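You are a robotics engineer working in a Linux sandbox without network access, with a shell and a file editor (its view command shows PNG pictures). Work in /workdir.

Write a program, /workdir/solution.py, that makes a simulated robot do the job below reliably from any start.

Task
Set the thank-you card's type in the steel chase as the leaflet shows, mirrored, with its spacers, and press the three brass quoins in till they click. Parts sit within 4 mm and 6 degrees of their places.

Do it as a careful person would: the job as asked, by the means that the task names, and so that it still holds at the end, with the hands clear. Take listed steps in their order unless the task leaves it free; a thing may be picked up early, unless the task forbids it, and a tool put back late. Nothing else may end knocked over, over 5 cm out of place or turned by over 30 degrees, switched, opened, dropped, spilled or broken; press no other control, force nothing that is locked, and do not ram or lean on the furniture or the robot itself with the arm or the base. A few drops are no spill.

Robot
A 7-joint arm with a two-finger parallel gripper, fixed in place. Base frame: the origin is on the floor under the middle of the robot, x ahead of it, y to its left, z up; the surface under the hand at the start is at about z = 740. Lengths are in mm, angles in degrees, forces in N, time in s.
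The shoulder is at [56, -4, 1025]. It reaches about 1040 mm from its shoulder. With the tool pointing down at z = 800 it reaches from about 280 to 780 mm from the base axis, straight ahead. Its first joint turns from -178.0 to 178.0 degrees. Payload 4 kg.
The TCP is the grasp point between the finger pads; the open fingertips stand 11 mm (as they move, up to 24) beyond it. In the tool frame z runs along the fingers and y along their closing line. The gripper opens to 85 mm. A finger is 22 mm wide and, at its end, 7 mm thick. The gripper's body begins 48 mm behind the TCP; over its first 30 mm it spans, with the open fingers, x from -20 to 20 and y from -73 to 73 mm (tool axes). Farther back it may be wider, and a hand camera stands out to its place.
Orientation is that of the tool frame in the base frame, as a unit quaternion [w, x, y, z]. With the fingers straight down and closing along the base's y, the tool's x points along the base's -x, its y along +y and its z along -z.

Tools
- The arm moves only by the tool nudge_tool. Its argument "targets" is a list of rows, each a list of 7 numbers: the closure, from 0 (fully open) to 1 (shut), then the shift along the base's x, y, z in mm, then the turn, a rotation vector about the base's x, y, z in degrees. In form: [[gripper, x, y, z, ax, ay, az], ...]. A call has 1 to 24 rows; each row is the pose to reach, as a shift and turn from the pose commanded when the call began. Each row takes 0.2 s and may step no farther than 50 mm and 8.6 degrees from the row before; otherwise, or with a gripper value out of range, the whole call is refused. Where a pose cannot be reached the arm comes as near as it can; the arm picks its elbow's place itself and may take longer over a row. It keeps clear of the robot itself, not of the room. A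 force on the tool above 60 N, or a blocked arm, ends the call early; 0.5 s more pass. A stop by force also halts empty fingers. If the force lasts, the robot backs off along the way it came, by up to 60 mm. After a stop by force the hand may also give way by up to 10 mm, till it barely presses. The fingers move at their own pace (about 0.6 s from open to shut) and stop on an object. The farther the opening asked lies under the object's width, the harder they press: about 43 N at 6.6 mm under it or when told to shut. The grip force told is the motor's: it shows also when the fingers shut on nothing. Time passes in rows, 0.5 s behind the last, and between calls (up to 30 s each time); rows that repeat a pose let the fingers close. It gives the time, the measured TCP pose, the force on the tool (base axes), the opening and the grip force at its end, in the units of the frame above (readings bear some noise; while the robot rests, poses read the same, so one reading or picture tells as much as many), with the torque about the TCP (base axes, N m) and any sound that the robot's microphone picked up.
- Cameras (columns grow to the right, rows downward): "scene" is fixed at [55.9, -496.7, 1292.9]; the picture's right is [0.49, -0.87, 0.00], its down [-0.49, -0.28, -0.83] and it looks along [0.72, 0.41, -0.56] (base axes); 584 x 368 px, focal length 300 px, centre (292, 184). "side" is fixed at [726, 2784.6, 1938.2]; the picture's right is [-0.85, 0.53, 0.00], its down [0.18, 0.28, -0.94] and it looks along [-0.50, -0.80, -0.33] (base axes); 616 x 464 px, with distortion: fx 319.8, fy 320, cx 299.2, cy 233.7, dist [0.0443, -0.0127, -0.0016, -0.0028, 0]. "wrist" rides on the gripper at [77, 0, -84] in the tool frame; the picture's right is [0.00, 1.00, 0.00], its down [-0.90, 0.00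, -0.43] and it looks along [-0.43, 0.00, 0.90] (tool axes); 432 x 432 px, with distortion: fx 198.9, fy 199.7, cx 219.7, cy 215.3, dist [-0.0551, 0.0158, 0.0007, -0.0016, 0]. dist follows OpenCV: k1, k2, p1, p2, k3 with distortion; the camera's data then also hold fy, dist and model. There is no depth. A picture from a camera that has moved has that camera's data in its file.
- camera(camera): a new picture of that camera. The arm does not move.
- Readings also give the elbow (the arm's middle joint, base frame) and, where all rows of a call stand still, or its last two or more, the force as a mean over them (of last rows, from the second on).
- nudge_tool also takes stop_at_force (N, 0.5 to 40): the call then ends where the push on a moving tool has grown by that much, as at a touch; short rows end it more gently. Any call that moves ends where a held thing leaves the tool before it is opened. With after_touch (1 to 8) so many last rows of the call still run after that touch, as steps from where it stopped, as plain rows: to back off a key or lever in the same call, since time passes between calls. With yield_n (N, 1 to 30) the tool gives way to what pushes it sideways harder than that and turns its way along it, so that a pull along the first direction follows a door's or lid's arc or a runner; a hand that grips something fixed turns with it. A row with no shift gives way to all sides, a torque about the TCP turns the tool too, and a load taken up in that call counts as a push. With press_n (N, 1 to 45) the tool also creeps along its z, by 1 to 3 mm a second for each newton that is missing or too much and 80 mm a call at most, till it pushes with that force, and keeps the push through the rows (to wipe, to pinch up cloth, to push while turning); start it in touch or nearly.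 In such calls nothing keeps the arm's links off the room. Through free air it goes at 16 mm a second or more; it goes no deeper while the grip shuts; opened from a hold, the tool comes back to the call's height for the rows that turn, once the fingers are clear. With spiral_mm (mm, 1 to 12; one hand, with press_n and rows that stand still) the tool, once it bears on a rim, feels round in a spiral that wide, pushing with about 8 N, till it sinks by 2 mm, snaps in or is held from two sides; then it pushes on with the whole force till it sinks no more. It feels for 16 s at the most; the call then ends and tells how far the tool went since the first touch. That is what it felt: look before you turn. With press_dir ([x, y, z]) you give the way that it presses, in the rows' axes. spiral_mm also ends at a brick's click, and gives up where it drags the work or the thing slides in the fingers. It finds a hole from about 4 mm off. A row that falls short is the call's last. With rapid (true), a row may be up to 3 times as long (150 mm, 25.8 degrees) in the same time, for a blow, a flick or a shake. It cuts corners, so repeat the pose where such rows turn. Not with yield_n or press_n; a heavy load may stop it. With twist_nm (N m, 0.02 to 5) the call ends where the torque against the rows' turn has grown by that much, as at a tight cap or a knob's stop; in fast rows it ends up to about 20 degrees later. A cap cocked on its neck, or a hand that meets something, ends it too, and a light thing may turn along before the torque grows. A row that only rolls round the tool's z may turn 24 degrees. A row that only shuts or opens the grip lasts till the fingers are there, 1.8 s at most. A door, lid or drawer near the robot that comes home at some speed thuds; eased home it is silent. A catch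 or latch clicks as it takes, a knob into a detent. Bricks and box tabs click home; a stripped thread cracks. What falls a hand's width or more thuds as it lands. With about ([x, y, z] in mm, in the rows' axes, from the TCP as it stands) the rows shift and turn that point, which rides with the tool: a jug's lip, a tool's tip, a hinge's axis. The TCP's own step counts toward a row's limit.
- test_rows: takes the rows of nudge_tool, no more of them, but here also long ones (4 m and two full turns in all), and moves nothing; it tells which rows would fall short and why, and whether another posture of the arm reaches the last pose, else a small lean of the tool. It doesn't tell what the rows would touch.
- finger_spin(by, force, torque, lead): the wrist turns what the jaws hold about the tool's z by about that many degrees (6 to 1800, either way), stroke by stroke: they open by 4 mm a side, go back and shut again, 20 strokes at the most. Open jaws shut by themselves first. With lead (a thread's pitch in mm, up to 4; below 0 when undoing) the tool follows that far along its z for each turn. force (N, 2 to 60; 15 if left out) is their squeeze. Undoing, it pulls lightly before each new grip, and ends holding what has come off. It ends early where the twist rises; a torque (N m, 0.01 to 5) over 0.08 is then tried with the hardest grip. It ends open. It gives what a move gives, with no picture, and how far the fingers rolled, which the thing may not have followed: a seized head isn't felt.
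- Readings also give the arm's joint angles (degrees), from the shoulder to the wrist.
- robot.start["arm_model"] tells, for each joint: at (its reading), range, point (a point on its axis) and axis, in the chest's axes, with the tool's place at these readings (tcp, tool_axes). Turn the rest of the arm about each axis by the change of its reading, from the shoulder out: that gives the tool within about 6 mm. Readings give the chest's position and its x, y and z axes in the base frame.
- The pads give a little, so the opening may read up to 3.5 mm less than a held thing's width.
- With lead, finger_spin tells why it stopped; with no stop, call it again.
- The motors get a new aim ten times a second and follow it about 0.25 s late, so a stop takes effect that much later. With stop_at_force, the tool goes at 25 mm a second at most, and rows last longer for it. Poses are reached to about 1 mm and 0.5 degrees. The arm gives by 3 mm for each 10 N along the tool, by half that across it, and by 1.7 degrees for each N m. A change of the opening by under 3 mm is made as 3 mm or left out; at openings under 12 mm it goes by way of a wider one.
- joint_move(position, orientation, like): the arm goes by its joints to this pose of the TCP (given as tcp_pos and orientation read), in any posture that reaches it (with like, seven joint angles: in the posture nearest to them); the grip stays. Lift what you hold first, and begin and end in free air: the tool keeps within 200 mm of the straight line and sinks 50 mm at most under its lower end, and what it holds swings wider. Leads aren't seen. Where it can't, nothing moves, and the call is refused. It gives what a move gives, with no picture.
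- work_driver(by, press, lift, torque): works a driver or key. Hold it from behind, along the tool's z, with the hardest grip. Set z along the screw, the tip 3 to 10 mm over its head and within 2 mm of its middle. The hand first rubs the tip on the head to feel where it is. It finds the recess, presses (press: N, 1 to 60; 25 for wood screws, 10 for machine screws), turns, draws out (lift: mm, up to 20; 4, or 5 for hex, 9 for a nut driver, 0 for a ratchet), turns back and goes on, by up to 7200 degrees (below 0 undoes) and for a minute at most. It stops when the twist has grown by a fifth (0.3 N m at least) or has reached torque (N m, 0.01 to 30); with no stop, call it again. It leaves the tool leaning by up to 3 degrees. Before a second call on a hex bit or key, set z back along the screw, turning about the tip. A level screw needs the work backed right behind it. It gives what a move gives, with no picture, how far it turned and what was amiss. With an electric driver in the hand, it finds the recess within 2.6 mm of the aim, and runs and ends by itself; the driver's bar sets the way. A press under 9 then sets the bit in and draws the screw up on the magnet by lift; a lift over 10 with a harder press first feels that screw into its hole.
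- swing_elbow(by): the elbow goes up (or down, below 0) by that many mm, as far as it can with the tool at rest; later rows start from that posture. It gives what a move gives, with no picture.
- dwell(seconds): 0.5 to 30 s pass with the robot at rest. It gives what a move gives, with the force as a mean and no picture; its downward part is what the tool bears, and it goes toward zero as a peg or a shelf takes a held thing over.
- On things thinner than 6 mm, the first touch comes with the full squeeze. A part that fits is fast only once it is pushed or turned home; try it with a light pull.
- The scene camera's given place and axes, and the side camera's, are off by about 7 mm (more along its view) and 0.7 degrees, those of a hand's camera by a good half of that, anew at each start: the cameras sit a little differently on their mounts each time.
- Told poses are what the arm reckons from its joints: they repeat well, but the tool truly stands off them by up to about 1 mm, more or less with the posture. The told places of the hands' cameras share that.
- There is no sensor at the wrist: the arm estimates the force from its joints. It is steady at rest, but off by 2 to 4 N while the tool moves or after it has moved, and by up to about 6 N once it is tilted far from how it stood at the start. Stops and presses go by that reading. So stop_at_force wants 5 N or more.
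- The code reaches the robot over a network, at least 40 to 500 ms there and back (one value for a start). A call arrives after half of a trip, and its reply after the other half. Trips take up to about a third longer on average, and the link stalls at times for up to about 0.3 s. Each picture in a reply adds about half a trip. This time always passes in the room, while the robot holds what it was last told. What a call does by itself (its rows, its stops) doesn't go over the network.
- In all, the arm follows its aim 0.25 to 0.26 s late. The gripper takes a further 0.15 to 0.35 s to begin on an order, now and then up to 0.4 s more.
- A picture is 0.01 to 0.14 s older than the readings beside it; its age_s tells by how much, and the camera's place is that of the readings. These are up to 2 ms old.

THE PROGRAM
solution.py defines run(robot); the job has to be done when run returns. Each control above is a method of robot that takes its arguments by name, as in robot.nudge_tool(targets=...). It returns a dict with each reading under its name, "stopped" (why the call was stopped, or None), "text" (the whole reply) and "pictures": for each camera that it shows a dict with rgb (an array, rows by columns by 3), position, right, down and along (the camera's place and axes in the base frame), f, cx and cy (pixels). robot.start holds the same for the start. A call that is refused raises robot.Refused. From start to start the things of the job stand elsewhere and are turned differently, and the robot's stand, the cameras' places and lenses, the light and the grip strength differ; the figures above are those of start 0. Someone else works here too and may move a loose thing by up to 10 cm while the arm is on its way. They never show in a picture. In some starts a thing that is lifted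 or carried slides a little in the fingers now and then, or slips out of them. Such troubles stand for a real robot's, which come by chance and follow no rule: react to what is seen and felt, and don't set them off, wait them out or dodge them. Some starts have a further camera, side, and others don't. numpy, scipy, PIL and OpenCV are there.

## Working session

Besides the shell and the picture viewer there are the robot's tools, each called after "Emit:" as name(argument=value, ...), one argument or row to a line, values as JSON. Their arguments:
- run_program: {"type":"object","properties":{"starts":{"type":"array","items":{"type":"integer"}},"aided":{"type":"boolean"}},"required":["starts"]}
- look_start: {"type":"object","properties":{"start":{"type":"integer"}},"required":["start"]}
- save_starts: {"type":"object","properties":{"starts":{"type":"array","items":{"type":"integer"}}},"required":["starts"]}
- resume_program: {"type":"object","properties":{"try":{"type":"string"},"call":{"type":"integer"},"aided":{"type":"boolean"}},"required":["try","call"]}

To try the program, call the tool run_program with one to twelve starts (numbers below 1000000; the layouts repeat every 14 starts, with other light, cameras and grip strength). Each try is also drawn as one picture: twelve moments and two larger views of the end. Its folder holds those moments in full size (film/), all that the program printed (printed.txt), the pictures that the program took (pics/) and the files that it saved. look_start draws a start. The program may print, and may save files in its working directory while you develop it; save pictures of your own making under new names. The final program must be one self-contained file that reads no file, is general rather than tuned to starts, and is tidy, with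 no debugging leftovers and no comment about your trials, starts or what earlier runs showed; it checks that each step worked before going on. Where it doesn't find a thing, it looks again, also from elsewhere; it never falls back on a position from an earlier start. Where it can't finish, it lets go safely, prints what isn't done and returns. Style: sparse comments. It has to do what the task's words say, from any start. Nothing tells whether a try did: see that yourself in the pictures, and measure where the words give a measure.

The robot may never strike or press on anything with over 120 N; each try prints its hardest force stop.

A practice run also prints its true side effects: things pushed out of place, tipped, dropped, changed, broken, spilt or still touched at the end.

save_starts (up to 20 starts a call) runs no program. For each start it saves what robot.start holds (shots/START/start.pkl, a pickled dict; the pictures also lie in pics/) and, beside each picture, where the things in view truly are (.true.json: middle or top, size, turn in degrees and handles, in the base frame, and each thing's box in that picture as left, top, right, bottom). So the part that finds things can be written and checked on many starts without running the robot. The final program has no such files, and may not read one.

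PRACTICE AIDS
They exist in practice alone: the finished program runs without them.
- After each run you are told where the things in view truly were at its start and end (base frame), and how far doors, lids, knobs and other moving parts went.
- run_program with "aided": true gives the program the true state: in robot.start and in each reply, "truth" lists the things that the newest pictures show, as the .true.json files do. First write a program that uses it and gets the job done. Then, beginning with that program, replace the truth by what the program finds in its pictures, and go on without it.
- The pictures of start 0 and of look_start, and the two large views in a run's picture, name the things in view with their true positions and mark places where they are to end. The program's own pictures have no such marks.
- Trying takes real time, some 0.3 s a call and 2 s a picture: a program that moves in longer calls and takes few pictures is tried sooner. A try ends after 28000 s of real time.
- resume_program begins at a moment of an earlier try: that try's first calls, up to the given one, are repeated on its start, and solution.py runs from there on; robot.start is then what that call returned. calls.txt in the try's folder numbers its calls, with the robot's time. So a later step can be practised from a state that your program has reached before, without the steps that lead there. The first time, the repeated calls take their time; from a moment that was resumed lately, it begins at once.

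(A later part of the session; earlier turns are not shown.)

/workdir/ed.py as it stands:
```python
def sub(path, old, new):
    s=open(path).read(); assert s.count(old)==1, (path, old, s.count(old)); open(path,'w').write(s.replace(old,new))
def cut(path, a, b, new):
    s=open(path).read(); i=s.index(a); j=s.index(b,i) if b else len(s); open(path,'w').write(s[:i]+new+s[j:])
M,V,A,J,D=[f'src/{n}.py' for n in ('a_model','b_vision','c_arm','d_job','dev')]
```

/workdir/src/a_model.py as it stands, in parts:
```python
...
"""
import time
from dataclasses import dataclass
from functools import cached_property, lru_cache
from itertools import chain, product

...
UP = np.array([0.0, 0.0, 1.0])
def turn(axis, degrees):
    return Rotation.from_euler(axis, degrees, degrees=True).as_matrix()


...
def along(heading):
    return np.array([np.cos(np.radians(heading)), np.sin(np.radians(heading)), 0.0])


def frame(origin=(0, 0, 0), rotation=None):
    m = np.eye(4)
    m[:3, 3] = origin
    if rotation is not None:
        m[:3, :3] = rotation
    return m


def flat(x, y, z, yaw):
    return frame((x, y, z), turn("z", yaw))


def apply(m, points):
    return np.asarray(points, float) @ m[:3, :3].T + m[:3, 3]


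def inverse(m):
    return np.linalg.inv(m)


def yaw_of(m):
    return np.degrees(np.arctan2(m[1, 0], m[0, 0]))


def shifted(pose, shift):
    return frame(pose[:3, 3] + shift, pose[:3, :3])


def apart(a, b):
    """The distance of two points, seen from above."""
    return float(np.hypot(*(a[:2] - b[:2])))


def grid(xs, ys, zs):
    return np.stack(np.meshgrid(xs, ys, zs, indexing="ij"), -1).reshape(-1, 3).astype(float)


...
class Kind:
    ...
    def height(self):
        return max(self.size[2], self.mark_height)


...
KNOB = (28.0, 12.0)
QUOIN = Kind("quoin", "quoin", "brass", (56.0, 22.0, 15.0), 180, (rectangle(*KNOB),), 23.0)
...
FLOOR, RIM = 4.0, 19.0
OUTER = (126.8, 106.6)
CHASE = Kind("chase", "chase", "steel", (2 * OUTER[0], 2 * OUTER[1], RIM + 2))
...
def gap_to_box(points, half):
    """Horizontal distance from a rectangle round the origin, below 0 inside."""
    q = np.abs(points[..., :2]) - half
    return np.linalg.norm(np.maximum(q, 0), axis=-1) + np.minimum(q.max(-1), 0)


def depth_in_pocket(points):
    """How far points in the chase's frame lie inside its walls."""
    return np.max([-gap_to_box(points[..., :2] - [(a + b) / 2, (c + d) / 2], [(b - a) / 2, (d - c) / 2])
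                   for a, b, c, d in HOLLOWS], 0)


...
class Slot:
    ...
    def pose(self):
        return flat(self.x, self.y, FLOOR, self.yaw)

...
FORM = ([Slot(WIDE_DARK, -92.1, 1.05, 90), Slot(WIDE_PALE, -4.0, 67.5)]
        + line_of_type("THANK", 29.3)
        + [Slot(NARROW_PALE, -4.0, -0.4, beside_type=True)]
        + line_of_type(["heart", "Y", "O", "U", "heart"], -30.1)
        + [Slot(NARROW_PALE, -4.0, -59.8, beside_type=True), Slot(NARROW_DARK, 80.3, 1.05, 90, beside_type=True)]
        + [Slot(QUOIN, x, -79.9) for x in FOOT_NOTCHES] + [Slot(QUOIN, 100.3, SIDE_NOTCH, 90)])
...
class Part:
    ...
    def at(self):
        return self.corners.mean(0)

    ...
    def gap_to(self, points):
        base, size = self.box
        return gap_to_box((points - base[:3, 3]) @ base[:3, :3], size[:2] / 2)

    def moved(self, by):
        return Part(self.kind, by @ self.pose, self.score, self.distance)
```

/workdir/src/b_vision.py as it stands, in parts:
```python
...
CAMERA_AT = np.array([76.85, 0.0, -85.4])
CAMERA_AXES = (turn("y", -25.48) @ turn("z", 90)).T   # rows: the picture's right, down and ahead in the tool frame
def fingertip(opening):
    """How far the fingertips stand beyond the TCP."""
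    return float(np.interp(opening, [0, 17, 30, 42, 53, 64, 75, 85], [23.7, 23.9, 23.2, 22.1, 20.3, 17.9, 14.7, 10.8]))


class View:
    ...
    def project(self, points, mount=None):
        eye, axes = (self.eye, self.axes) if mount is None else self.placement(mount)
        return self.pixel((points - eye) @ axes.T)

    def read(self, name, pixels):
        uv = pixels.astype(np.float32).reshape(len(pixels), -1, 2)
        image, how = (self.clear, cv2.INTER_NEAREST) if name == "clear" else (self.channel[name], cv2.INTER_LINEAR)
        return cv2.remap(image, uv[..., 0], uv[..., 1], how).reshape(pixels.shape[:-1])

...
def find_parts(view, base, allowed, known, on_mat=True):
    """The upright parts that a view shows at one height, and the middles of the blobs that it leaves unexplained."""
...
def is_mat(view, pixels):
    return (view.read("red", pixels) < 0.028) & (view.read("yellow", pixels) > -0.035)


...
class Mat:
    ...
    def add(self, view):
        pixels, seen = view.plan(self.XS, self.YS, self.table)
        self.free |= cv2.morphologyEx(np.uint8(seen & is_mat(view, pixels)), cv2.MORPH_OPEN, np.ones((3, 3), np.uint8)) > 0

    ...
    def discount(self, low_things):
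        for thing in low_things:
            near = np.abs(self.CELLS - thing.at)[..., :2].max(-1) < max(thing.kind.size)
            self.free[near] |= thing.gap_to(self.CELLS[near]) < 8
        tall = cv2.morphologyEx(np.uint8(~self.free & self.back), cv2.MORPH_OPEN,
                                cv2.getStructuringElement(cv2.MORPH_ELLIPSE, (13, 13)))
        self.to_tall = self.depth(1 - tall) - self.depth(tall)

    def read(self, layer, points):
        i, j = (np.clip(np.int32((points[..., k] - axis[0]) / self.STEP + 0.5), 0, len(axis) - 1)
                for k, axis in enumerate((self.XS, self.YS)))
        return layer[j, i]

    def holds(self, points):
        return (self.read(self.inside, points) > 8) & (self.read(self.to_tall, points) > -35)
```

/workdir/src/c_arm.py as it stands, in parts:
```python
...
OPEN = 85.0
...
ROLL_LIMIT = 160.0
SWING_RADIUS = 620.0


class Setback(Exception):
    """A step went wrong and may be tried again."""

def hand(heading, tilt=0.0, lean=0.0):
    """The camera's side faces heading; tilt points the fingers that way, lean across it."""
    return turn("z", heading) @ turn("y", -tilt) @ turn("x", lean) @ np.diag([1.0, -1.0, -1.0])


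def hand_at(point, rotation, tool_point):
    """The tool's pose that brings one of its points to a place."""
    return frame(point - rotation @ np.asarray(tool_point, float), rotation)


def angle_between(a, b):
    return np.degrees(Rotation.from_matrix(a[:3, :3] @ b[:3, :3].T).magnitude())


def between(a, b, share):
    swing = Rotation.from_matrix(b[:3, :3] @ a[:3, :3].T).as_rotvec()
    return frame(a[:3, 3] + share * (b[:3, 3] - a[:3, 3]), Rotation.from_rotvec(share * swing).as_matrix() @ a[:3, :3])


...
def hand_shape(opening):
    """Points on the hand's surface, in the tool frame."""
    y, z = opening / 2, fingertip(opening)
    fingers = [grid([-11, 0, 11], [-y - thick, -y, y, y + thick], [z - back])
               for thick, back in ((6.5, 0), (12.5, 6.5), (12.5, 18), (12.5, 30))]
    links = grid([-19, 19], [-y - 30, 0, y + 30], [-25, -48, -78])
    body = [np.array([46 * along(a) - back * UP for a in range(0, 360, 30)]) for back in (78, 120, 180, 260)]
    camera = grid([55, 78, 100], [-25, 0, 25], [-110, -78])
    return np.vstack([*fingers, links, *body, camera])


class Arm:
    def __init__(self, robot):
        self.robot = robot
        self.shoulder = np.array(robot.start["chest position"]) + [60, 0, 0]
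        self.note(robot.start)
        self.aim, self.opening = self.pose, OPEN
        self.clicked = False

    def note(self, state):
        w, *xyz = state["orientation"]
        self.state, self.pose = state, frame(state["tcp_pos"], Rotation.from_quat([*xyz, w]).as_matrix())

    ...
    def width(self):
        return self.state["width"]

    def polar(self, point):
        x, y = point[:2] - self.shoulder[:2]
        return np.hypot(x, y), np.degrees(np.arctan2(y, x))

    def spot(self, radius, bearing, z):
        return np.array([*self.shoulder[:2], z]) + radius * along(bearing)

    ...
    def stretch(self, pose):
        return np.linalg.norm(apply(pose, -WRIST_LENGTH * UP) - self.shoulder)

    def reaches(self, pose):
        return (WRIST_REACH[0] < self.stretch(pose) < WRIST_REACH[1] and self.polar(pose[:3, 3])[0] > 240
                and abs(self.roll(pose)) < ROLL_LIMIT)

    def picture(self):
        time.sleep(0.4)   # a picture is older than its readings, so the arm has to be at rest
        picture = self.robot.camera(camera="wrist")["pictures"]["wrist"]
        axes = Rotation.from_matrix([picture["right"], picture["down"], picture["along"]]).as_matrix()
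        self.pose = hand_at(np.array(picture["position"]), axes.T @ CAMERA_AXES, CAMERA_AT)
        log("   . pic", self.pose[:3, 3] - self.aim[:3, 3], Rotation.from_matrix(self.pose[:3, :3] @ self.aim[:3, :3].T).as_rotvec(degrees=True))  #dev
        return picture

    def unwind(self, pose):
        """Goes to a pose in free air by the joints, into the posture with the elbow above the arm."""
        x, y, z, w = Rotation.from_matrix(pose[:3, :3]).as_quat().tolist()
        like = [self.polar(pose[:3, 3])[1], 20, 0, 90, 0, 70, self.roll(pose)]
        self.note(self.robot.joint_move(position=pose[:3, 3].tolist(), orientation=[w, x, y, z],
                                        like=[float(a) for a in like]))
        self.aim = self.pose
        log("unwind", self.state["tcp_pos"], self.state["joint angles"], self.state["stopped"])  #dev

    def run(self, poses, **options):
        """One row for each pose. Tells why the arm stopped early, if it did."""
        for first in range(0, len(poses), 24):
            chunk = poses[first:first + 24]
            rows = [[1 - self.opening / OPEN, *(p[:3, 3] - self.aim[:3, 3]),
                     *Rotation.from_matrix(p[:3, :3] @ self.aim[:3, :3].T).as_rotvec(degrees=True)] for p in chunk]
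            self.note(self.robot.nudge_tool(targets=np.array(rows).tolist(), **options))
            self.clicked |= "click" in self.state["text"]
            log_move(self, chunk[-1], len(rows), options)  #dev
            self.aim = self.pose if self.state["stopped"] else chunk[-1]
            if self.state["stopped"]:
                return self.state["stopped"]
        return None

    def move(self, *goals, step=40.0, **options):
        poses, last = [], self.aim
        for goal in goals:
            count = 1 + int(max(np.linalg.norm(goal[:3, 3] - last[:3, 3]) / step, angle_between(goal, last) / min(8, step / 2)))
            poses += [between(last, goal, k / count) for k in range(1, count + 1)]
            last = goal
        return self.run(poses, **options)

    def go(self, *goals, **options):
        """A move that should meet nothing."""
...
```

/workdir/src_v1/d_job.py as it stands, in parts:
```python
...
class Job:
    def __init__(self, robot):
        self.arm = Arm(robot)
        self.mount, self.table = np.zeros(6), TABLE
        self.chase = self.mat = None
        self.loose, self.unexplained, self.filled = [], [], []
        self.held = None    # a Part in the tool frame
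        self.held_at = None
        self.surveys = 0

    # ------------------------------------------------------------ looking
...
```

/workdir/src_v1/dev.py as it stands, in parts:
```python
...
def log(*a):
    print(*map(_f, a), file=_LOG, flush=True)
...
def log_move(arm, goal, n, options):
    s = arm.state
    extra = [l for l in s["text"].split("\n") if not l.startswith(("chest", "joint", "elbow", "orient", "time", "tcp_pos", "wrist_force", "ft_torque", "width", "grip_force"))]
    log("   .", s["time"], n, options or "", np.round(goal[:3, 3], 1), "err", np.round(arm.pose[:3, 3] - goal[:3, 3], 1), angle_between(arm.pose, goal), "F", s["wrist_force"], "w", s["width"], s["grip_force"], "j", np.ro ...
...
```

```bash
cd /workdir && grep -h "stopped\|Stopped\|heard" runs/*/dev.txt | sed 's/.*\] //' | sed 's/[0-9.]\+/N/g' | sort | uniq -c | sort -rn | cut -c1-260 | head -20; grep -h "^unwind" runs/01[36]*/dev.txt | head -3; awk '/^   \. [0-9]/' runs/016_start14/dev.txt | sed -n '100,125p' | cut -c1-190
```

```text
     42 stopped in row N: the force on the tool changed by as much as was asked; the commanded pose now lies on the row's line, as far along as the tool got
      8 stopped in row N: the held thing left the tool; the commanded pose is now the measured one
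      8 N
      4 SETBACK the arm stopped: stopped in row N: the held thing left the tool; the commanded pose is now the measured one
      3 | heard: snap
      3 ['time: N', 'tcp_pos: [N, -N, N]', 'wrist_force: [-N, -N, N]', 'ft_torque: [N, -N, N]', 'width: N', 'grip_force: N', "stopped in row N: the force on the tool changed by as much as was asked; the commanded pose now lies on the row's line, as far along a
      3   SETBACK N the arm stopped: stopped in row N: the held thing left the tool; the commanded pose is now the measured one [N N N]
      2 ['time: N', 'tcp_pos: [N, -N, N]', 'wrist_force: [-N, N, N]', 'ft_torque: [-N, -N, N]', 'width: N', 'grip_force: N', "stopped in row N: the force on the tool changed by as much as was asked; the commanded pose now lies on the row's line, as far along a
      1 ['time: N', 'tcp_pos: [N, N, N]', 'wrist_force: [-N, -N, N]', 'ft_torque: [N, -N, N]', 'width: N', 'grip_force: N', "stopped in row N: the force on the tool changed by as much as was asked; the commanded pose now lies on the row's line, as far along as
      1 ['time: N', 'tcp_pos: [N, N, N]', 'wrist_force: [-N, -N, -N]', 'ft_torque: [N, -N, N]', 'width: N', 'grip_force: N', "stopped in row N: the force on the tool changed by as much as was asked; the commanded pose now lies on the row's line, as far along a
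      1 ['time: N', 'tcp_pos: [N, -N, N]', 'wrist_force: [-N, N, N]', 'ft_torque: [N, -N, N]', 'width: N', 'grip_force: N', "stopped in row N: the force on the tool changed by as much as was asked; the commanded pose now lies on the row's line, as far along as
      1 SETBACK the arm stopped: stopped in row N: the force on the tool changed by as much as was asked; the commanded pose now lies on the row's line, as far along as the tool got
      1   SETBACK N the arm stopped: stopped in row N: the held thing left the tool; the commanded pose is now the measured one [N -N N]
      1   SETBACK N the arm stopped: stopped in row N: the force on the tool changed by as much as was asked; the commanded pose now lies on the row's line, as far along as the tool got [N N N]
      1   SETBACK N the arm stopped: stopped in row N: the force on the tool changed by as much as was asked; the commanded pose now lies on the row's line, as far along as the tool got [N -N N]
unwind [450.5 -0.3 1000.2] [-18.5 8.4 -20.8 108 4.2 54.1 -4.1] None
unwind [450.3 -0.4 1000.6] [-13 7.9 -14.3 108.1 2.6 54.2 -2.5] None
unwind [450.2 0.3 999.9] [-14.6 8.1 -16.6 108.1 3.4 54.3 -3.3] None
   . 246.7 15  [486.1 39.3 810.3] err [-0.7 -0.7 0.1] 0.57 F [-2.7 -1.5 1.1] w 42.1 33.2 j [-4 36 -13 108 13 39 -58] 
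   . 247.5 1  [486.1 39.3 810.2] err [-0.5 -0.6 -0] 0.57 F [-2.8 -1.6 1.2] w 42.1 32.5 j [-4 36 -13 108 13 39 -58] 
   . 248.9 1  [486.4 35.1 801.7] err [-0.1 -0.5 0.2] 0.42 F [-2.5 -0.8 1.1] w 42.1 32.6 j [-4 37 -13 108 13 37 -58] 
   . 250.9 7 {'stop_at_force': 9} [486.4 35.1 782.7] err [0 0 -0.7] 0.62 F [-2 0.9 2.1] w 42.1 32.9 j [-3 39 -12 108 14 34 -58] 
   . 252.1 3  [485.9 41 782.7] err [-0.2 -0.6 -0.4] 0.62 F [-2.6 -2.1 2] w 42.1 33 j [-2 39 -12 109 14 34 -59] 
   . 252.9 1  [486 39.6 782.7] err [0.2 -0.2 -0.3] 0.57 F [-0.8 -2.1 1.2] w 42.1 32.5 j [-3 39 -12 108 14 34 -59] 
   . 254.1 1  [486 39.6 782.7] err [0.1 -0.2 -0.4] 0.25 F [-3.3 -3.6 1.2] w 47.9 0.1 j [-3 39 -12 109 14 34 -58] mean force: [-2.66, -2.97, 0.97]
   . 255.5 4  [486 39.6 812.7] err [-0.4 -1 0.1] 0.24 F [-2.3 -1.3 0.7] w 47.9 0 j [-4 35 -13 108 12 38 -57] 
   . 256.5 2  [471.1 52.1 864.4] err [-0.6 -0.7 0.3] 0.26 F [-1.5 -2.5 1.2] w 47.9 0.1 j [-4 29 -16 108 11 45 -58] 
   . 260.5 13  [560.4 487.5 847.5] err [-1 -0 -0.8] 0.67 F [-1.5 -1 1.5] w 56.2 0.1 j [42 68 -10 28 10 85 -93] 
   . 263.2 3  [560.5 487.5 789.5] err [0.6 -0.3 0.5] 0.28 F [-2.8 -1.5 2.3] w 56.2 0 j [42 70 -10 34 10 77 -93] 
   . 264.9 5 {'stop_at_force': 7} [560.5 487.5 772.5] err [-0.4 -0.2 -0.5] 0.43 F [-2.5 -1.7 1.5] w 56.2 0.1 j [42 71 -10 35 10 75 -93] 
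   . 266.2 1  [560.5 487.5 772.5] err [-0.3 -0.1 -0.2] 0.28 F [-2.6 -1.6 1.3] w 42.1 33.1 j [42 71 -10 35 10 75 -93] mean force: [-2.61, -1.66, 1.36]
   . 268 3  [560.5 487.5 810.5] err [-0.2 -0.2 0.1] 0.43 F [-3.1 -1.4 -0.6] w 42.1 32.3 j [42 69 -10 32 9 80 -92] 
   . 271.6 14  [509.6 19.1 810.7] err [-0.2 -0.6 -0.3] 0.49 F [-2.4 -0.6 0.1] w 42.1 33.1 j [-8 38 -16 103 15 41 -57] 
   . 272.4 1  [509.6 19.1 810.6] err [-0.3 -0.8 -0.4] 0.35 F [-2.6 -0.7 0.8] w 42.1 33 j [-8 38 -16 103 15 41 -57] 
   . 273.8 1  [510 14.8 802.1] err [-0.2 -0.5 -0.7] 0.33 F [-2.3 -1.4 0.8] w 42.1 32.9 j [-9 39 -16 103 16 40 -57] 
   . 275.8 7 {'stop_at_force': 9} [510 14.8 782.7] err [-0.3 -0.1 -1.1] 0.33 F [-1.6 -0.4 1] w 42.1 32.7 j [-8 41 -14 104 16 37 -57] 
   . 277 3  [509.6 20.8 782.7] err [-0.3 -0.5 -0.3] 0.4 F [-1.9 -3.7 0.2] w 42.1 32.5 j [-7 41 -14 104 16 37 -58] 
   . 277.8 1  [509.7 19.3 782.7] err [-0.8 -0.5 -0.4] 0.33 F [-1.4 -2.5 1.1] w 42.1 32.7 j [-7 41 -14 104 16 37 -58] 
   . 279.3 1  [509.7 19.3 782.7] err [-0.7 -0.4 -0.3] 0.33 F [-1.3 -2.6 1.4] w 47.9 0 j [-7 41 -14 104 16 37 -58] mean force: [-1.3, -2.6, 1.25]
   . 280.7 4  [509.7 19.3 812.7] err [-0.1 -0.4 0.2] 0.31 F [-2.1 0.1 1.1] w 47.9 0.1 j [-8 38 -16 103 15 42 -57] 
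   . 281.8 2  [494.1 32.8 864.4] err [-1.3 -0.1 -0] 0.52 F [-3.7 -1.8 1.6] w 47.9 0.1 j [-8 31 -17 103 12 48 -56] 
   . 285.6 9  [607.6 -272.6 843.8] err [0.3 -0.4 0.7] 0.09 F [-2.1 -0.9 -0.6] w 31 0.1 j [-38 54 -27 63 23 67 16] 
   . 289.5 3  [607.7 -272.6 791.3] err [0.3 -1.2 0.6] 0.16 F [-3.7 -3 1] w 31 0 j [-38 58 -25 66 24 61 16] 
   . 291.3 6 {'stop_at_force': 7} [607.7 -272.6 768.8] err [0 -0.6 0.2] 0.16 F [-0.9 -2.6 1.8] w 31 0 j [-38 60 -24 66 25 59 15] 
```

```bash
cd /workdir && cat > /tmp/e3.py <<'EOF'
from ed import *
sub(A, "SWING_RADIUS = 620.0\n", "")
sub(A, '''def hand(heading,''', '''class Slipped(Setback):
    def __init__(self, part):
        super().__init__(f"the {part.kind.name} slipped out")
        self.part = part


def hand(heading,''')
sub(A, '''    links = grid([-19, 19], [-y - 30, 0, y + 30], [-25, -48, -78])
''', '''    links = grid([-19, 19], [-y - 30, 0, y + 30], [-25, -48, -78])
    knuckles = grid([-19, 19], np.array([-1, 1]) * (63 + 0.12 * opening), [-55, -78])
''')
sub(A, "np.vstack([*fingers, links, *body, camera])", "np.vstack([*fingers, links, knuckles, *body, camera])")
sub(A, '''        self.clicked = False

''', '''        self.held = None   # a Part in the tool frame
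        self.clicked = False

''')
sub(A, '''        return self.state["width"]
''', '''        return max(0.0, self.state["width"])

    @property
    def force(self):
        return np.array(self.state["wrist_force"])

    def lowest_tip(self, pose, opening=None):
        opening = self.width if opening is None else opening
        return apply(pose, grid([-11, 11], [-opening / 2 - 6, opening / 2 + 6], [fingertip(opening)]))[:, 2].min()
''')
cut(A, "    def picture(self):", None, '''    def picture(self):
        time.sleep(0.4)   # a picture is older than its readings, so the arm has to be at rest
        picture = self.robot.camera(camera="wrist")["pictures"]["wrist"]
        axes = Rotation.from_matrix([picture["right"], picture["down"], picture["along"]]).as_matrix()
        self.pose = hand_at(np.array(picture["position"]), axes.T @ CAMERA_AXES, CAMERA_AT)
        log("   . pic", self.pose[:3, 3] - self.aim[:3, 3], Rotation.from_matrix(self.pose[:3, :3] @ self.aim[:3, :3].T).as_rotvec(degrees=True))  #dev
        self.aim = between(self.aim, self.pose, 0.35)   # rows are relative, so the reckoned aim may drift
        return picture

    def unwind(self, pose):
        """Goes to a pose in free air by the joints, into the posture with the elbow above the arm."""
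        x, y, z, w = Rotation.from_matrix(pose[:3, :3]).as_quat().tolist()
        like = [self.polar(pose[:3, 3])[1], 20, 0, 90, 0, 70, self.roll(pose)]
        self.note(self.robot.joint_move(position=pose[:3, 3].tolist(), orientation=[w, x, y, z],
                                        like=[float(a) for a in like]))
        self.aim = self.pose
        log("unwind", self.state["tcp_pos"], self.state["joint angles"], self.state["stopped"])  #dev

    def keep_elbow_up(self):
        if abs(self.state["joint angles"][2]) > 35:
            log("elbow", self.state["joint angles"], self.state["tcp_pos"])  #dev
            with suppress(self.robot.Refused):
                self.note(self.robot.swing_elbow(by=80))
            log("elbow", self.state["joint angles"], self.state["tcp_pos"], self.state["text"].split("\\n")[-1])  #dev

    def run(self, poses, **options):
        """One row for each pose. Tells why the arm stopped early, if it did."""
        for first in range(0, len(poses), 24):
            chunk = poses[first:first + 24]
            rows = [[1 - self.opening / OPEN, *(p[:3, 3] - self.aim[:3, 3]),
                     *Rotation.from_matrix(p[:3, :3] @ self.aim[:3, :3].T).as_rotvec(degrees=True)] for p in chunk]
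            rows = tamper(self, rows, options)  #dev
            self.note(self.robot.nudge_tool(targets=np.array(rows).tolist(), **options))
            log_move(self, chunk[-1], len(rows), options)  #dev
            stopped = self.state["stopped"]
            self.clicked |= any(sound in self.state["text"] for sound in ("snap", "click"))
            self.aim = self.pose if stopped else chunk[-1]
            stopped = tampered(self, chunk, stopped)  #dev
            if self.held and (self.width < self.opening + 2 or "left the tool" in (stopped or "")):
                part, self.held = self.held.moved(self.pose), None
                raise Slipped(part)
            if stopped:
                return stopped
        return None

    def line(self, start, goal, step):
        count = 1 + int(max(np.linalg.norm(goal[:3, 3] - start[:3, 3]) / step, angle_between(goal, start) / min(8, step / 2)))
        return [between(start, goal, k / count) for k in range(1, count + 1)]

    def move(self, *goals, step=20.0, **options):
        return self.run([p for a, b in zip((self.aim, *goals), goals) for p in self.line(a, b, step)], **options)

    def go(self, *goals, **options):
        """A move that should meet nothing."""
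        if stopped := self.move(*goals, **options):
            raise Setback(f"the arm stopped: {stopped}")

    def grip(self, opening):
        self.opening = float(np.clip(opening, 0, OPEN))
        self.run([self.aim])

    def swing(self, start, goal, bow, shares):
        """Poses on a bowed arc round the shoulder, along which the last joint never passes its stop."""
        ends = np.array([[*self.polar(p[:3, 3]), p[2, 3], self.roll(p)] for p in (start, goal)])
        attitudes = [frame(rotation=turn("z", -yaw_of(p)) @ p[:3, :3]) for p in (start, goal)]
        poses = []
        for share in shares:
            radius, bearing, z, roll = ends[0] + share * (ends[1] - ends[0])
            radius += 4 * bow * share * (1 - share)
            poses.append(flat(*self.spot(radius, bearing, z), bearing + roll) @ between(*attitudes, share))
        return poses

    def travel(self, goal, height, cost_of):
        """Goes to a far pose on the cheapest arc that is no lower than height."""
        start, end = (shifted(p, max(0, height - p[2, 3]) * UP) for p in (self.aim, goal))
        step, sweep = (25, 6) if self.held else (42, 7.5)
        shares, span = np.linspace(0, 1, 17), apart(start[:3, 3], end[:3, 3])
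        routes = []
        for bow in (b for b in (0, -40, 40, -90, 90, -160, 160, -240) if abs(b) <= span):
            poses = self.swing(start, end, bow, shares)
            rows = np.cumsum([0] + [max(np.linalg.norm(b[:3, 3] - a[:3, 3]) / step, angle_between(a, b) / sweep, 1e-6)
                                    for a, b in zip(poses, poses[1:])])
            cost = rows[-1] * (1 + np.mean([cost_of(p) + 30 * (not self.reaches(p)) for p in poses[1:-1]]))
            routes.append((cost, bow, rows))
        _, bow, rows = min(routes, key=lambda route: route[0])
        poses = self.swing(start, end, bow, np.interp(np.linspace(0, rows[-1], 2 + int(rows[-1]))[1:], rows, shares))
        rise = self.line(self.aim, start, step) if start[2, 3] > self.aim[2, 3] + 0.5 else []
        fall = self.line(end, goal, 20) if end[2, 3] > goal[2, 3] + 0.5 else []
        if stopped := self.run(rise + poses + fall):
            raise Setback(f"the arm stopped: {stopped}")
        if np.linalg.norm(self.pose[:3, 3] - goal[:3, 3]) > 8 or angle_between(self.pose, goal) > 4:
            raise Setback("the arm fell short")
''')
sub(M, "import time\n", "import time\nfrom contextlib import suppress\n")
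EOF
PYTHONPATH=. python3 /tmp/e3.py && grep -h "fell short\|short" runs/*/dev.txt runs/*/calls.txt | cut -c1-300 | head -5
```

```text
(no output)
```

```bash
cd /workdir && cat > src/d_bench.py <<'EOF'
# ---------------------------------------------------------------- what is known of the table

TABLE = 740.0


class Bench:
    def __init__(self):
        self.table = TABLE
        self.chase = self.mat = None
        self.loose = []     # parts on the mat, or in the chase but not in their places
        self.placed = {}    # slot: part
        self.spots = []     # blobs that no known part explains

    def local(self, pose):
        return inverse(self.chase) @ pose

    def to_chase(self, points):
        return gap_to_box(apply(inverse(self.chase), points), OUTER)

    def in_pocket(self, points):
        return depth_in_pocket(apply(inverse(self.chase), points))

    def missing(self, kind):
        known = [*self.loose, *self.placed.values()]
        return sum(s.kind is kind for s in FORM) - sum(p.kind is kind for p in known)

    def move_chase(self, pose):
        """Whatever lies in the chase goes with it."""
        by = pose @ inverse(self.chase)
        if np.abs(apply(by, self.chase[:3, 3]) - self.chase[:3, 3]).max() > 2 or abs(yaw_of(by)) > 1:
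            self.loose = [p.moved(by) if self.to_chase(p.at) < 0 else p for p in self.loose]
            self.mat.discount([Part(CHASE, pose)])
        self.placed = {slot: p.moved(by) for slot, p in self.placed.items()}
        self.chase = pose

    def replace(self, old, new):
        self.loose = [p for p in self.loose if p is not old] + ([new] if new else [])

    def doubt(self, part):
        """The part may no longer be where it was."""
        self.replace(part, None)
        self.spots.append(np.array([*part.at[:2], self.table + 15]))

    def tidy_spots(self):
        self.spots = [s for s in self.spots if all(p.gap_to(s) > 14 for p in self.loose)]

    def take_stock(self, view, in_chase=False):
        """Brings the loose parts and the spots up to date."""
        self.mat.add(view)
        found, spots = find_parts(view, self.table, lambda p: self.mat.holds(p) & (self.to_chase(p) > 6), self.loose)
        if in_chase:
            def bare(points):
                return np.min([self.in_pocket(points) + 4, *[p.gap_to(points) - 3 for p in self.placed.values()]], 0) > 0
            inner = find_parts(view, self.table + FLOOR, bare, self.loose, on_mat=False)
            found, spots = found + inner[0], spots + inner[1]

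        def gone(point):
            pixels = view.project(point + grid([-4, 0, 4], [-4, 0, 4], [0]))
            bare = view.read("warm", pixels) < 0.05 if self.to_chase(point) < 0 else is_mat(view, pixels)
            return np.linalg.norm(point - view.eye) < 400 and (view.read("clear", pixels) > 0).all() and bare.all()

        def merit(part):
            return part.score - part.distance / 2000

        self.loose = [p for p in self.loose if not (gone(p.at) and gone(p.at + 0.3 * (p.corners[0] - p.at)))]
        for part in found:
            rivals = [p for p in self.loose if p.gap_to(part.at) < 5 or part.gap_to(p.at) < 5]
            if part.distance < 260 or all(merit(p) < merit(part) for p in rivals):
                self.loose = [p for p in self.loose if p not in rivals] + [part]
                twins = [p for p in self.loose if p.kind is part.kind and p is not part]
                if self.missing(part.kind) < 0 and twins and part.distance < 300:
                    self.doubt(max(twins, key=lambda p: p.distance))
        self.spots = [s for s in self.spots if not gone(s) and all(apart(s, new) > 15 for new in spots)] + spots
        self.tidy_spots()
        self.mat.discount(found)

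    def to_tall(self, points):
        return self.mat.read(self.mat.to_tall, points[points[:, 2] < self.table + 280]).min(initial=100)

    def room(self, points, but=None):
        """The least horizontal gap between points and whatever stands as high as they do."""
        z, to_chase = points[:, 2], self.to_chase(points)
        if (z < self.table + 1 + FLOOR * (to_chase < 0)).any():
            return -np.inf
        gaps = [self.to_tall(points)]
        low = z < self.table + 60
        if not low.any():
            return gaps[0]
        points, z, to_chase = points[low], z[low], to_chase[low]
        gaps.append(np.maximum(to_chase, self.in_pocket(points))[z < self.table + RIM + 1].min(initial=100))
        middle = points.mean(0)
        for part in (*self.loose, *self.placed.values()):
            if part is not but and apart(part.at, middle) < 260:
                gaps.append(part.gap_to(points[z < part.top + 1]).min(initial=100))
        for spot in self.spots:
            if but is None or but.gap_to(spot) > 30:
                gaps.append(np.linalg.norm(points[z < self.table + 25, :2] - spot[:2], axis=1).min(initial=120) - 20)
        return min(gaps)

    def passing_cost(self, pose, held):
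        """Routes keep away from the tall things, and carry a part over bare mat rather than over others."""
        if self.mat is None:
            return max(0.0, np.hypot(*pose[:2, 3]) - 680) / 20
        cost = max(0.0, 30 - self.to_tall(apply(pose, hand_shape(OPEN)))) / 2
        if held:
            corners = held.moved(pose).corners
            points = np.array([corners[:4].mean(0), corners.mean(0), corners[4:].mean(0)])
            cost += 1.5 * (self.to_chase(points).min() < 15) + 3 * (self.mat.read(self.mat.inside, points).min() < 30)
            cost += 6 * any(p.gap_to(points).min() < 25 for p in self.placed.values())
            cost += 1.5 * any(p.gap_to(points).min() < 25 for p in self.loose)
        return cost
EOF
```

```text
(no output)
```

```bash
cd /workdir && for d in runs/01[2-6]_*; do echo $d; grep -v '^   \.' $d/dev.txt | awk '/=====.*dark/{p=1;next} /=====/{p=0} p' | grep "part at\|SETBACK\|inspect\|pushed" | cut -c1-130; done; grep -v '^   \.' runs/018_start14/dev.txt | grep -v "^press\|^follow\|^inspect" | cut -c1-150; grep "^press" runs/018_start14/dev.txt | head -20
```

```text
runs/012_start3
SETBACK no steady hold on the wide dark spacer
SETBACK no steady hold on the wide dark spacer
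SETBACK no steady hold on the wide dark spacer
runs/012_start5
part at [4.32 0.4 14.86] [-3.1 0.14 0.14] F [0.88 -3.5 -1.7]
part at [3.27 -0.02 7.3] [-0.11 0.24 0.03] F [1.32 -0.92 0.3]
part at [0.38 -0.05 7.6] [-0.12 0.01 0.03] F [4.95 -0.76 -0.4]
inspect wide dark spacer [-0.15 -2.14] -0 1
runs/013_start0
runs/013_start11
runs/013_start14
runs/013_start28
runs/013_start3
runs/013_start5
runs/014_start14
runs/014_start5
runs/015_start14
part at [4.11 1.59 15.31] [-2.91 0.23 -0.04] F [0.01 -3.41 2.7]
part at [3.93 0.97 12.3] [0.13 -0.03 -0.08] F [-1.28 -0.96 0.7]
part at [-0.44 0.7 11.9] [0.14 -0.29 -0.08] F [1.41 -0.11 -0.3]
inspect wide dark spacer [-0.02 -0.08] -0.18 1
runs/015_start5
part at [4.09 0.44 14.99] [-3.11 0.02 0.05] F [1.4 -2.33 -0.1]
part at [3.86 0.28 11.7] [-0.13 -0.22 -0.18] F [1.33 -0.82 1]
part at [0.13 0.11 12.4] [-0.13 -0.22 -0.18] F [3.86 -0.65 0]
inspect wide dark spacer [-0.04 -0.47] -0.14 1
runs/016_start14
part at [3.69 0.77 15.23] [-3.33 -0.13 0.2] F [-1.61 -1.5 1]
part at [4.74 0.43 12.08] [-0.35 -0.24 0.31] F [0.2 -1.93 0.8]
part at [-0.08 0.3 12.07] [-0.25 -0.29 -0.05] F [1.73 -0.49 0.2]
inspect wide dark spacer [0.11 0.09] -0.1 1
part at [9.44 1.02 16.81] [-3.14 0.13 -0.19] F [-1.73 -6.6 2.3]
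part at [9.07 1.08 11.54] [-0.01 0.08 -0.09] F [0.08 -4.26 1]
pushed -1.77 [0.5 -5.3 1.4]
inspect narrow dark spacer [0.48 0.95] -0.08 0.75
runs/016_start3
part at [3.43 0.46 16.17] [-3.41 0.19 0.11] F [1.48 -0.55 0.3]
part at [3.54 -0.21 11.1] [-0.08 0.22 -0.14] F [0.77 1.97 -0.5]
part at [0.33 -0.25 11.3] [-0.01 -0.19 -0.14] F [3.77 2.07 -0.6]
inspect wide dark spacer [0.1 0.12] -0.05 1
SETBACK no free spot on the mat
runs/016_start5
part at [4.15 0.94 16.49] [-3.28 -0.11 -0.09] F [1.19 -3.23 -0.1]
part at [3.75 0.94 11.93] [-0.28 0.21 0.02] F [0.51 -1.96 -0.3]
part at [0.25 0.48 11.93] [-0.28 0.09 -0.1] F [3.54 -0.75 0.9]
inspect wide dark spacer [-0.05 -1.18] 0.01 1
SETBACK the arm stopped: stopped in row 3: the held thing left the tool; the commanded pose is now the measured one
SETBACK no hold on the narrow dark spacer
SETBACK no hold on the narrow dark spacer
===== quoin
grasp quoin [693.89 -452.67] 138.15 score 0.88 exact False cost 31.75 tilt 15 roll -6.28 skew 0 open 36 room 65.26
track [-0.42 0.25 0] 1 0.95 0.53
grasp quoin [694.03 -453.14] 137.55 score 1 exact False cost 26.22 tilt 15 roll -6.85 skew 0 open 36 room 65.3
   support [0.29 1]
gripped [0.09 -0.67 0] 1.27 1
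in hand [-12.5 -0.68 27.21] [-22.55 -0.13 177.64]
grasp quoin [624.49 -380.36] 146.98 score 0.8 exact True cost 2.59 tilt 0 roll 0.96 skew 0 open 36 room 100
track [0.16 0.69 0] 1 1 0.71
grasp quoin [623.98 -380.85] 146.42 score 1 exact True cost 2.81 tilt 0 roll 0.45 skew 0 open 36 room 100
   support [0.37 1]
gripped [-0.33 0.22 0] 0.18 1
in hand [-0.22 0.26 28.48] [0.37 0.43 179.86]
held quoin 0.28 0.16
part at [0.32 0.47 11.58] [0.25 0.32 0.06] F [-1.04 -4.17 0]
===== quoin
grasp quoin [781.88 -365.36] 45.55 score 0.97 exact False cost 35.82 tilt 25 roll -17.57 skew 0 open 70 room 71.27
track [0.02 -0.64 0] 1 1 0.88
grasp quoin [782.35 -365.79] 45.7 score 1 exact False cost 30.25 tilt 25 roll -17.4 skew 0 open 70 room 70.61
   support [0.71 0.39]
gripped [8 -0.07 0] -0.19 1
in hand [-12.92 -8.06 22.46] [19.1 -19.56 -87.88]
grasp quoin [671.78 -297.76] 23.7 score 0.8 exact True cost 4.3 tilt 0 roll 49.66 skew 0 open 36 room 100
track [-7.91 -0.51 0] 1 1 0.91
grasp quoin [664.74 -301.41] 23.66 score 1 exact True cost 3.26 tilt 0 roll 50.16 skew 0 open 36 room 100
   support [0.37 1]
gripped [-0.44 -1.19 0] -0.12 1
in hand [0.08 0.19 28.49] [0.03 0.39 0.39]
held quoin 0.65 0.23
part at [0.3 0.39 10.87] [-0.08 0.55 0.14] F [-3.16 -3.08 -0.8]
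===== quoin
grasp quoin [876.26 -252.17] 12.22 score 0.95 exact False cost 39.9 tilt 35 roll 29.54 skew 0 open 36 room 48
track [-0.11 0.53 0] 1 1 0.97
grasp quoin [876.05 -251.67] 12.28 score 1 exact False cost 34.39 tilt 35 roll 29.57 skew 0 open 36 room 48
   support [0.35 0.74]
gripped [0.1 -1.82 0] 1.37 1
in hand [-13.78 0.74 26.62] [0.1 -34.57 -1.15]
grasp quoin [707.53 -209.97] 23.27 score 0.8 exact True cost 3.54 tilt 0 roll 41.24 skew 0 open 36 room 26.36
track [0.48 0.19 0] 1 1 0.89
grasp quoin [707.9 -209.61] 21.59 score 1 exact True cost 3.44 tilt 0 roll 39.52 skew 0 open 36 room 23.18
   support [0.37 1]
gripped [-0.12 -1.13 0] -0 1
in hand [-0.46 0.19 28.91] [-0.19 0.4 0.19]
held quoin 0.44 0.84
part at [0.45 0.21 11.07] [-0.43 0.2 0.23] F [-0.77 -3.41 -0.5]
press 12 12.36 [-2.4 -0.6 2.2] False
press 9 9.36 [-3.2 -3.1 2.6] False
press 7 6.96 [-2.2 -1.1 1.7] False
press 6 6.16 [-0.7 -1.1 0.8] False
press 5 5.26 [-2.7 -1.1 -0.5] False
press 4 4.46 [-1.8 0.1 0.9] False
press 3 3.16 [-2.5 -0.8 0.9] False
press 2 2.26 [-2.9 -2.2 2.4] False
press 1 1.26 [-2 -1.8 1.1] False
press 0 0.96 [-2.2 -1 2.8] False
press -1 0.86 [-2.9 -0.9 6.4] False
press -2 0.76 [-3.5 -1 9] False
press -3 0.76 [-3.3 -0.9 9.1] False
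press -4 0.86 [-3.9 -0.9 11.8] False
press -5 0.76 [-4.2 -0.8 14.4] False
press -6 0.76 [-2.9 -0.3 16.6] False
press -7 0.66 [-3.3 -0.5 19.1] False
press -8 -0.24 [-5.4 -0.9 21.2] False
press -10 -0.24 [-5.9 -1.2 25.9] False
press -12 -0.24 [-6.8 -1.4 31.3] False
```

```bash
cd /workdir && cat > src/e_plan.py <<'EOF'
# ---------------------------------------------------------------- planning

CARRY = 40.0   # how far above the table a carried part travels
LAY_ATTITUDES = np.array([hand(0, tilt) for tilt in range(-36, 57)] + [hand(0, 0, lean) for lean in (-52, 52)])


@dataclass
class Grasp:
    part: Part
    closed: Part        # the part as it will lie between the closed fingers
    pose: np.ndarray
    width: float
    opening: float
    cost: float
    exact: bool = False   # fit for setting the part in the chase


def righting(held):
    """The hand's attitude that brings a held part nearest to upright, and the angle that is then left."""
    ups = LAY_ATTITUDES[:, 2] @ held.pose[:3, 2]
    ups = np.abs(ups) if held.kind.family == "spacer" else ups
    return LAY_ATTITUDES[np.argmax(ups)], np.degrees(np.arccos(min(1.0, ups.max())))


class Planner:
    def __init__(self, arm, bench):
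        self.arm, self.bench = arm, bench

    def clearance(self, pose, opening, but=None):
        return self.bench.room(apply(pose, hand_shape(round(opening))), but)

    def vantage(self, point, earlier=(), distance=220):
        """A pose that shows a point well above the fingers, from another side than the earlier views do."""
        arm, options = self.arm, []
        sights = [(point - view.eye) / np.linalg.norm(point - view.eye) for view in earlier]
        for tilt, roll in product((20, 6, 34, 48, 58, -15), range(-135, 136, 45)):
            rotation = hand(arm.polar(point)[1] + roll, tilt)
            pose = hand_at(point, rotation, CAMERA_AT + distance * (CAMERA_AXES[2] - 0.35 * CAMERA_AXES[1]))
            sight = point - apply(pose, CAMERA_AT)
            sameness = sum(max(0, 40 - np.degrees(np.arccos(min(1, s @ sight / np.linalg.norm(sight))))) for s in sights)
            if arm.reaches(pose) and arm.lowest_tip(pose, 14) > self.bench.table + 45:
                options.append((abs(tilt - 20) / 2 + angle_between(pose, arm.aim) / 10 + 2 * sameness, pose))
        return next((pose for _, pose in sorted(options, key=lambda o: o[0]) if self.clearance(pose, 14) > 5), None)

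    def seats(self, slot, in_part):
        """The slot's poses, half turns included, that the hand can reach with this hold on the part."""
        arm, chase = self.arm, self.bench.chase
        poses = [slot.pose @ flat(0, 0, 0, a) for a in range(0, 360, slot.kind.period)]
        poses = [p for p in poses if arm.reaches(chase @ shifted(p, 35 * UP) @ in_part)]
        return sorted(poses, key=lambda p: abs(arm.roll(chase @ p @ in_part)))

    def exact_grasps(self, part, slot):
        """Upright grips across the part, shallow enough for the fingertips to stay above the chase's rim."""
        arm, width = self.arm, part.kind.size[1]
        tips = 10.0 if part.kind.family == "type" else 4.5
        for half_turn in (0, 180) if part.tilt < 1 else ():
            in_part = hand_at(tips * UP, hand(half_turn), fingertip(width) * UP)
            pose, seats = part.pose @ in_part, self.seats(slot, in_part)
            if seats and arm.reaches(pose) and arm.reaches(shifted(pose, 75 * UP)):
                rolls = abs(arm.roll(pose)), abs(arm.roll(self.bench.chase @ seats[0] @ in_part))
                for spare in (14, 8):
                    yield Grasp(part, part, pose, width, width + spare, max(rolls) / 20 + (14 - spare) / 2, True)

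    def rough_holds(self, part):
        """Level frames under the places where a part can be held: its length and width there, and a cost."""
        base, size = part.box
        rolled_spacer = part.kind.family == "spacer" and part.tilt > 45
        heights = {size[2] - 8: 6, self.bench.table + RIM + 1.3 - base[2, 3]: 8, 3: 12 * rolled_spacer}
        for axis in range(0, 360, 90):
            length, width = size[:2] if axis % 180 == 0 else size[1::-1]
            for offset, (height, cost) in product((0, -30, 30, -55, 55) if length > 100 else (0,), heights.items()):
                if 3 <= height < size[2] - 3.5:
                    cost += abs(offset) / 7 + 8 * (width > 50)
                    yield base @ flat(0, 0, 0, axis) @ flat(offset, 0, 0, 0), height, length, width, cost
        if part.kind is QUOIN and part.tilt < 25:
            for axis in (0, 180):
                yield base @ flat(0, 0, 0, axis), part.top - base[2, 3] - 6.5, *KNOB, 14

    def rough_grasps(self, part):
        """Grips for moving a part, tilted and askew as far parts need them; the closing fingers square the part."""
        arm = self.arm
        for under, height, length, width, base_cost in self.rough_holds(part):
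            for tilt, skew in product((0, 15, 25, 35, 43, 50, -15, -25, -35), (0, -15, 15, -30, 30)):
                opening = width + abs(np.sin(np.radians(skew))) * (40 + width / 2)
                if opening + 6 > OPEN or skew and height > 3:
                    continue
                centre = under @ flat(0, 0, 0, skew)
                pose = centre @ hand_at(height * UP, hand(0, tilt), [-11 * np.sign(tilt), 0, fingertip(width)])
                if arm.reaches(pose):
                    closed = part.moved(centre @ inverse(under))
                    cost = 20 + base_cost + abs(tilt) / 3 + abs(skew) * length / 200 + abs(arm.roll(pose)) / 15
                    if part.tilt > 25:
                        cost += righting(closed.moved(inverse(pose)))[1]
                    for spare in (14, 6):
                        if opening + spare <= OPEN:
                            yield Grasp(part, closed, pose, width, opening + spare, cost + (14 - spare) / 1.5)

    def cheapest(self, grasps, limit):
        best, aim = None, self.arm.aim
        for grasp in sorted(grasps, key=lambda g: g.cost):
            if grasp.cost >= limit:
                break
            room = self.clearance(grasp.pose, grasp.opening, grasp.part)
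            grasp.cost += 2 * max(0, 6 - room) + 12 * max(0, 1.5 - room) + angle_between(grasp.pose, aim) / 60
            if grasp.cost < limit and room > -3:
                best, limit = grasp, grasp.cost
        return best

    def best_grasp(self, part, slot):
        exact = self.cheapest(self.exact_grasps(part, slot), 45)
        if exact and exact.cost < 24:
            return exact
        return self.cheapest(self.rough_grasps(part), exact.cost if exact else 300) or exact

    def free_spot(self, slot):
        """The tool's pose for laying the held part down where it can be taken again for its slot."""
        arm, bench, held = self.arm, self.bench, self.arm.held
        attitude, left = righting(held)
        lying = held.moved(frame(rotation=attitude))
        lowest = min(lying.corners[:, 2].min(), (hand_shape(round(arm.width + 14)) @ attitude[2]).min() - 2)
        outline = np.vstack([between_points(a, b, 12) for a, b in combinations(lying.corners[::2], 2)])
        now = held.moved(arm.pose).at
        options = []
        for radius, bearing, roll in product(range(340, 700, 30), range(-70, 71, 4), range(-140, 141, 35)):
            spot = flat(*arm.spot(radius, bearing, bench.table - lowest), bearing + roll) @ flat(*-lying.at[:2], 0, 0)
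            tool = spot @ frame(rotation=attitude)
            if arm.reaches(tool) and arm.stretch(tool) > 380:
                cost = apart(spot[:3, 3], now) / 30 + abs(roll - arm.roll(arm.pose)) / 12
                options.append((cost, spot, tool))
        best, best_cost = None, np.inf
        for cost, spot, tool in sorted(options, key=lambda option: option[0]):
            if cost >= best_cost:
                break
            points = apply(spot, outline) * [1, 1, 0] + (bench.table + 6) * UP
            room = bench.room(points) if bench.to_chase(points).min() > 8 else 0
            if room > 8 and bench.mat.read(bench.mat.inside, points).min() > 25:
                laid = Part(held.kind, flat(*held.moved(tool).at[:2], bench.table, yaw_of(spot @ lying.pose)))
                again = [g.cost + 3 * max(0, 12 - self.clearance(g.pose, g.opening)) for g in self.exact_grasps(laid, slot)]
                room = min(room, 15 + self.clearance(tool, arm.width + 14))
                cost += min(again, default=200) + 3 * max(0, (32 if left < 10 else 60) - room) + 200 * (room < 17)
                if cost < best_cost:
                    best, best_cost = tool, cost
        if best is None:
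            raise Setback("there is no free spot on the mat")
        return best

    def rake(self, part):
        """The pose with the fingertips behind a part that no grasp reaches."""
        arm, options = self.arm, []
        base, size = part.box
        bearing = arm.polar(part.at)[1]
        for offset, swerve, tilt in product((0,) if size[0] < 100 else (-55, 55), (0, -20, 20), (25, 35, 45, 52)):
            point = apply(base, [offset, 0, 4])
            while part.gap_to(point) < 12 + size[2] * np.tan(np.radians(tilt)):
                point += along(bearing + swerve)
            pose = hand_at(point, hand(bearing + swerve, tilt), [-11, 0, fingertip(14)])
            if arm.reaches(pose) and (room := self.clearance(pose, 14, part)) > -5:
                options.append((tilt + abs(swerve) / 2 - 4 * min(room, 10), pose))
        if not options:
            raise Setback(f"the {part.kind.name} is out of reach")
        return min(options, key=lambda option: option[0])[1]
EOF
cat > /tmp/e4.py <<'EOF'
from ed import *
sub(M, "from itertools import chain, product", "from itertools import combinations, product")
sub('src/e_plan.py', "np.vstack([between_points(a, b, 12) for a, b in combinations(lying.corners[::2], 2)])", "np.vstack([np.linspace(a, b, 12 if apart(a, b) > 70 else 3) for a, b in combinations(lying.corners, 2)])")
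EOF
PYTHONPATH=. python3 /tmp/e4.py
```

```text
(no output)
```

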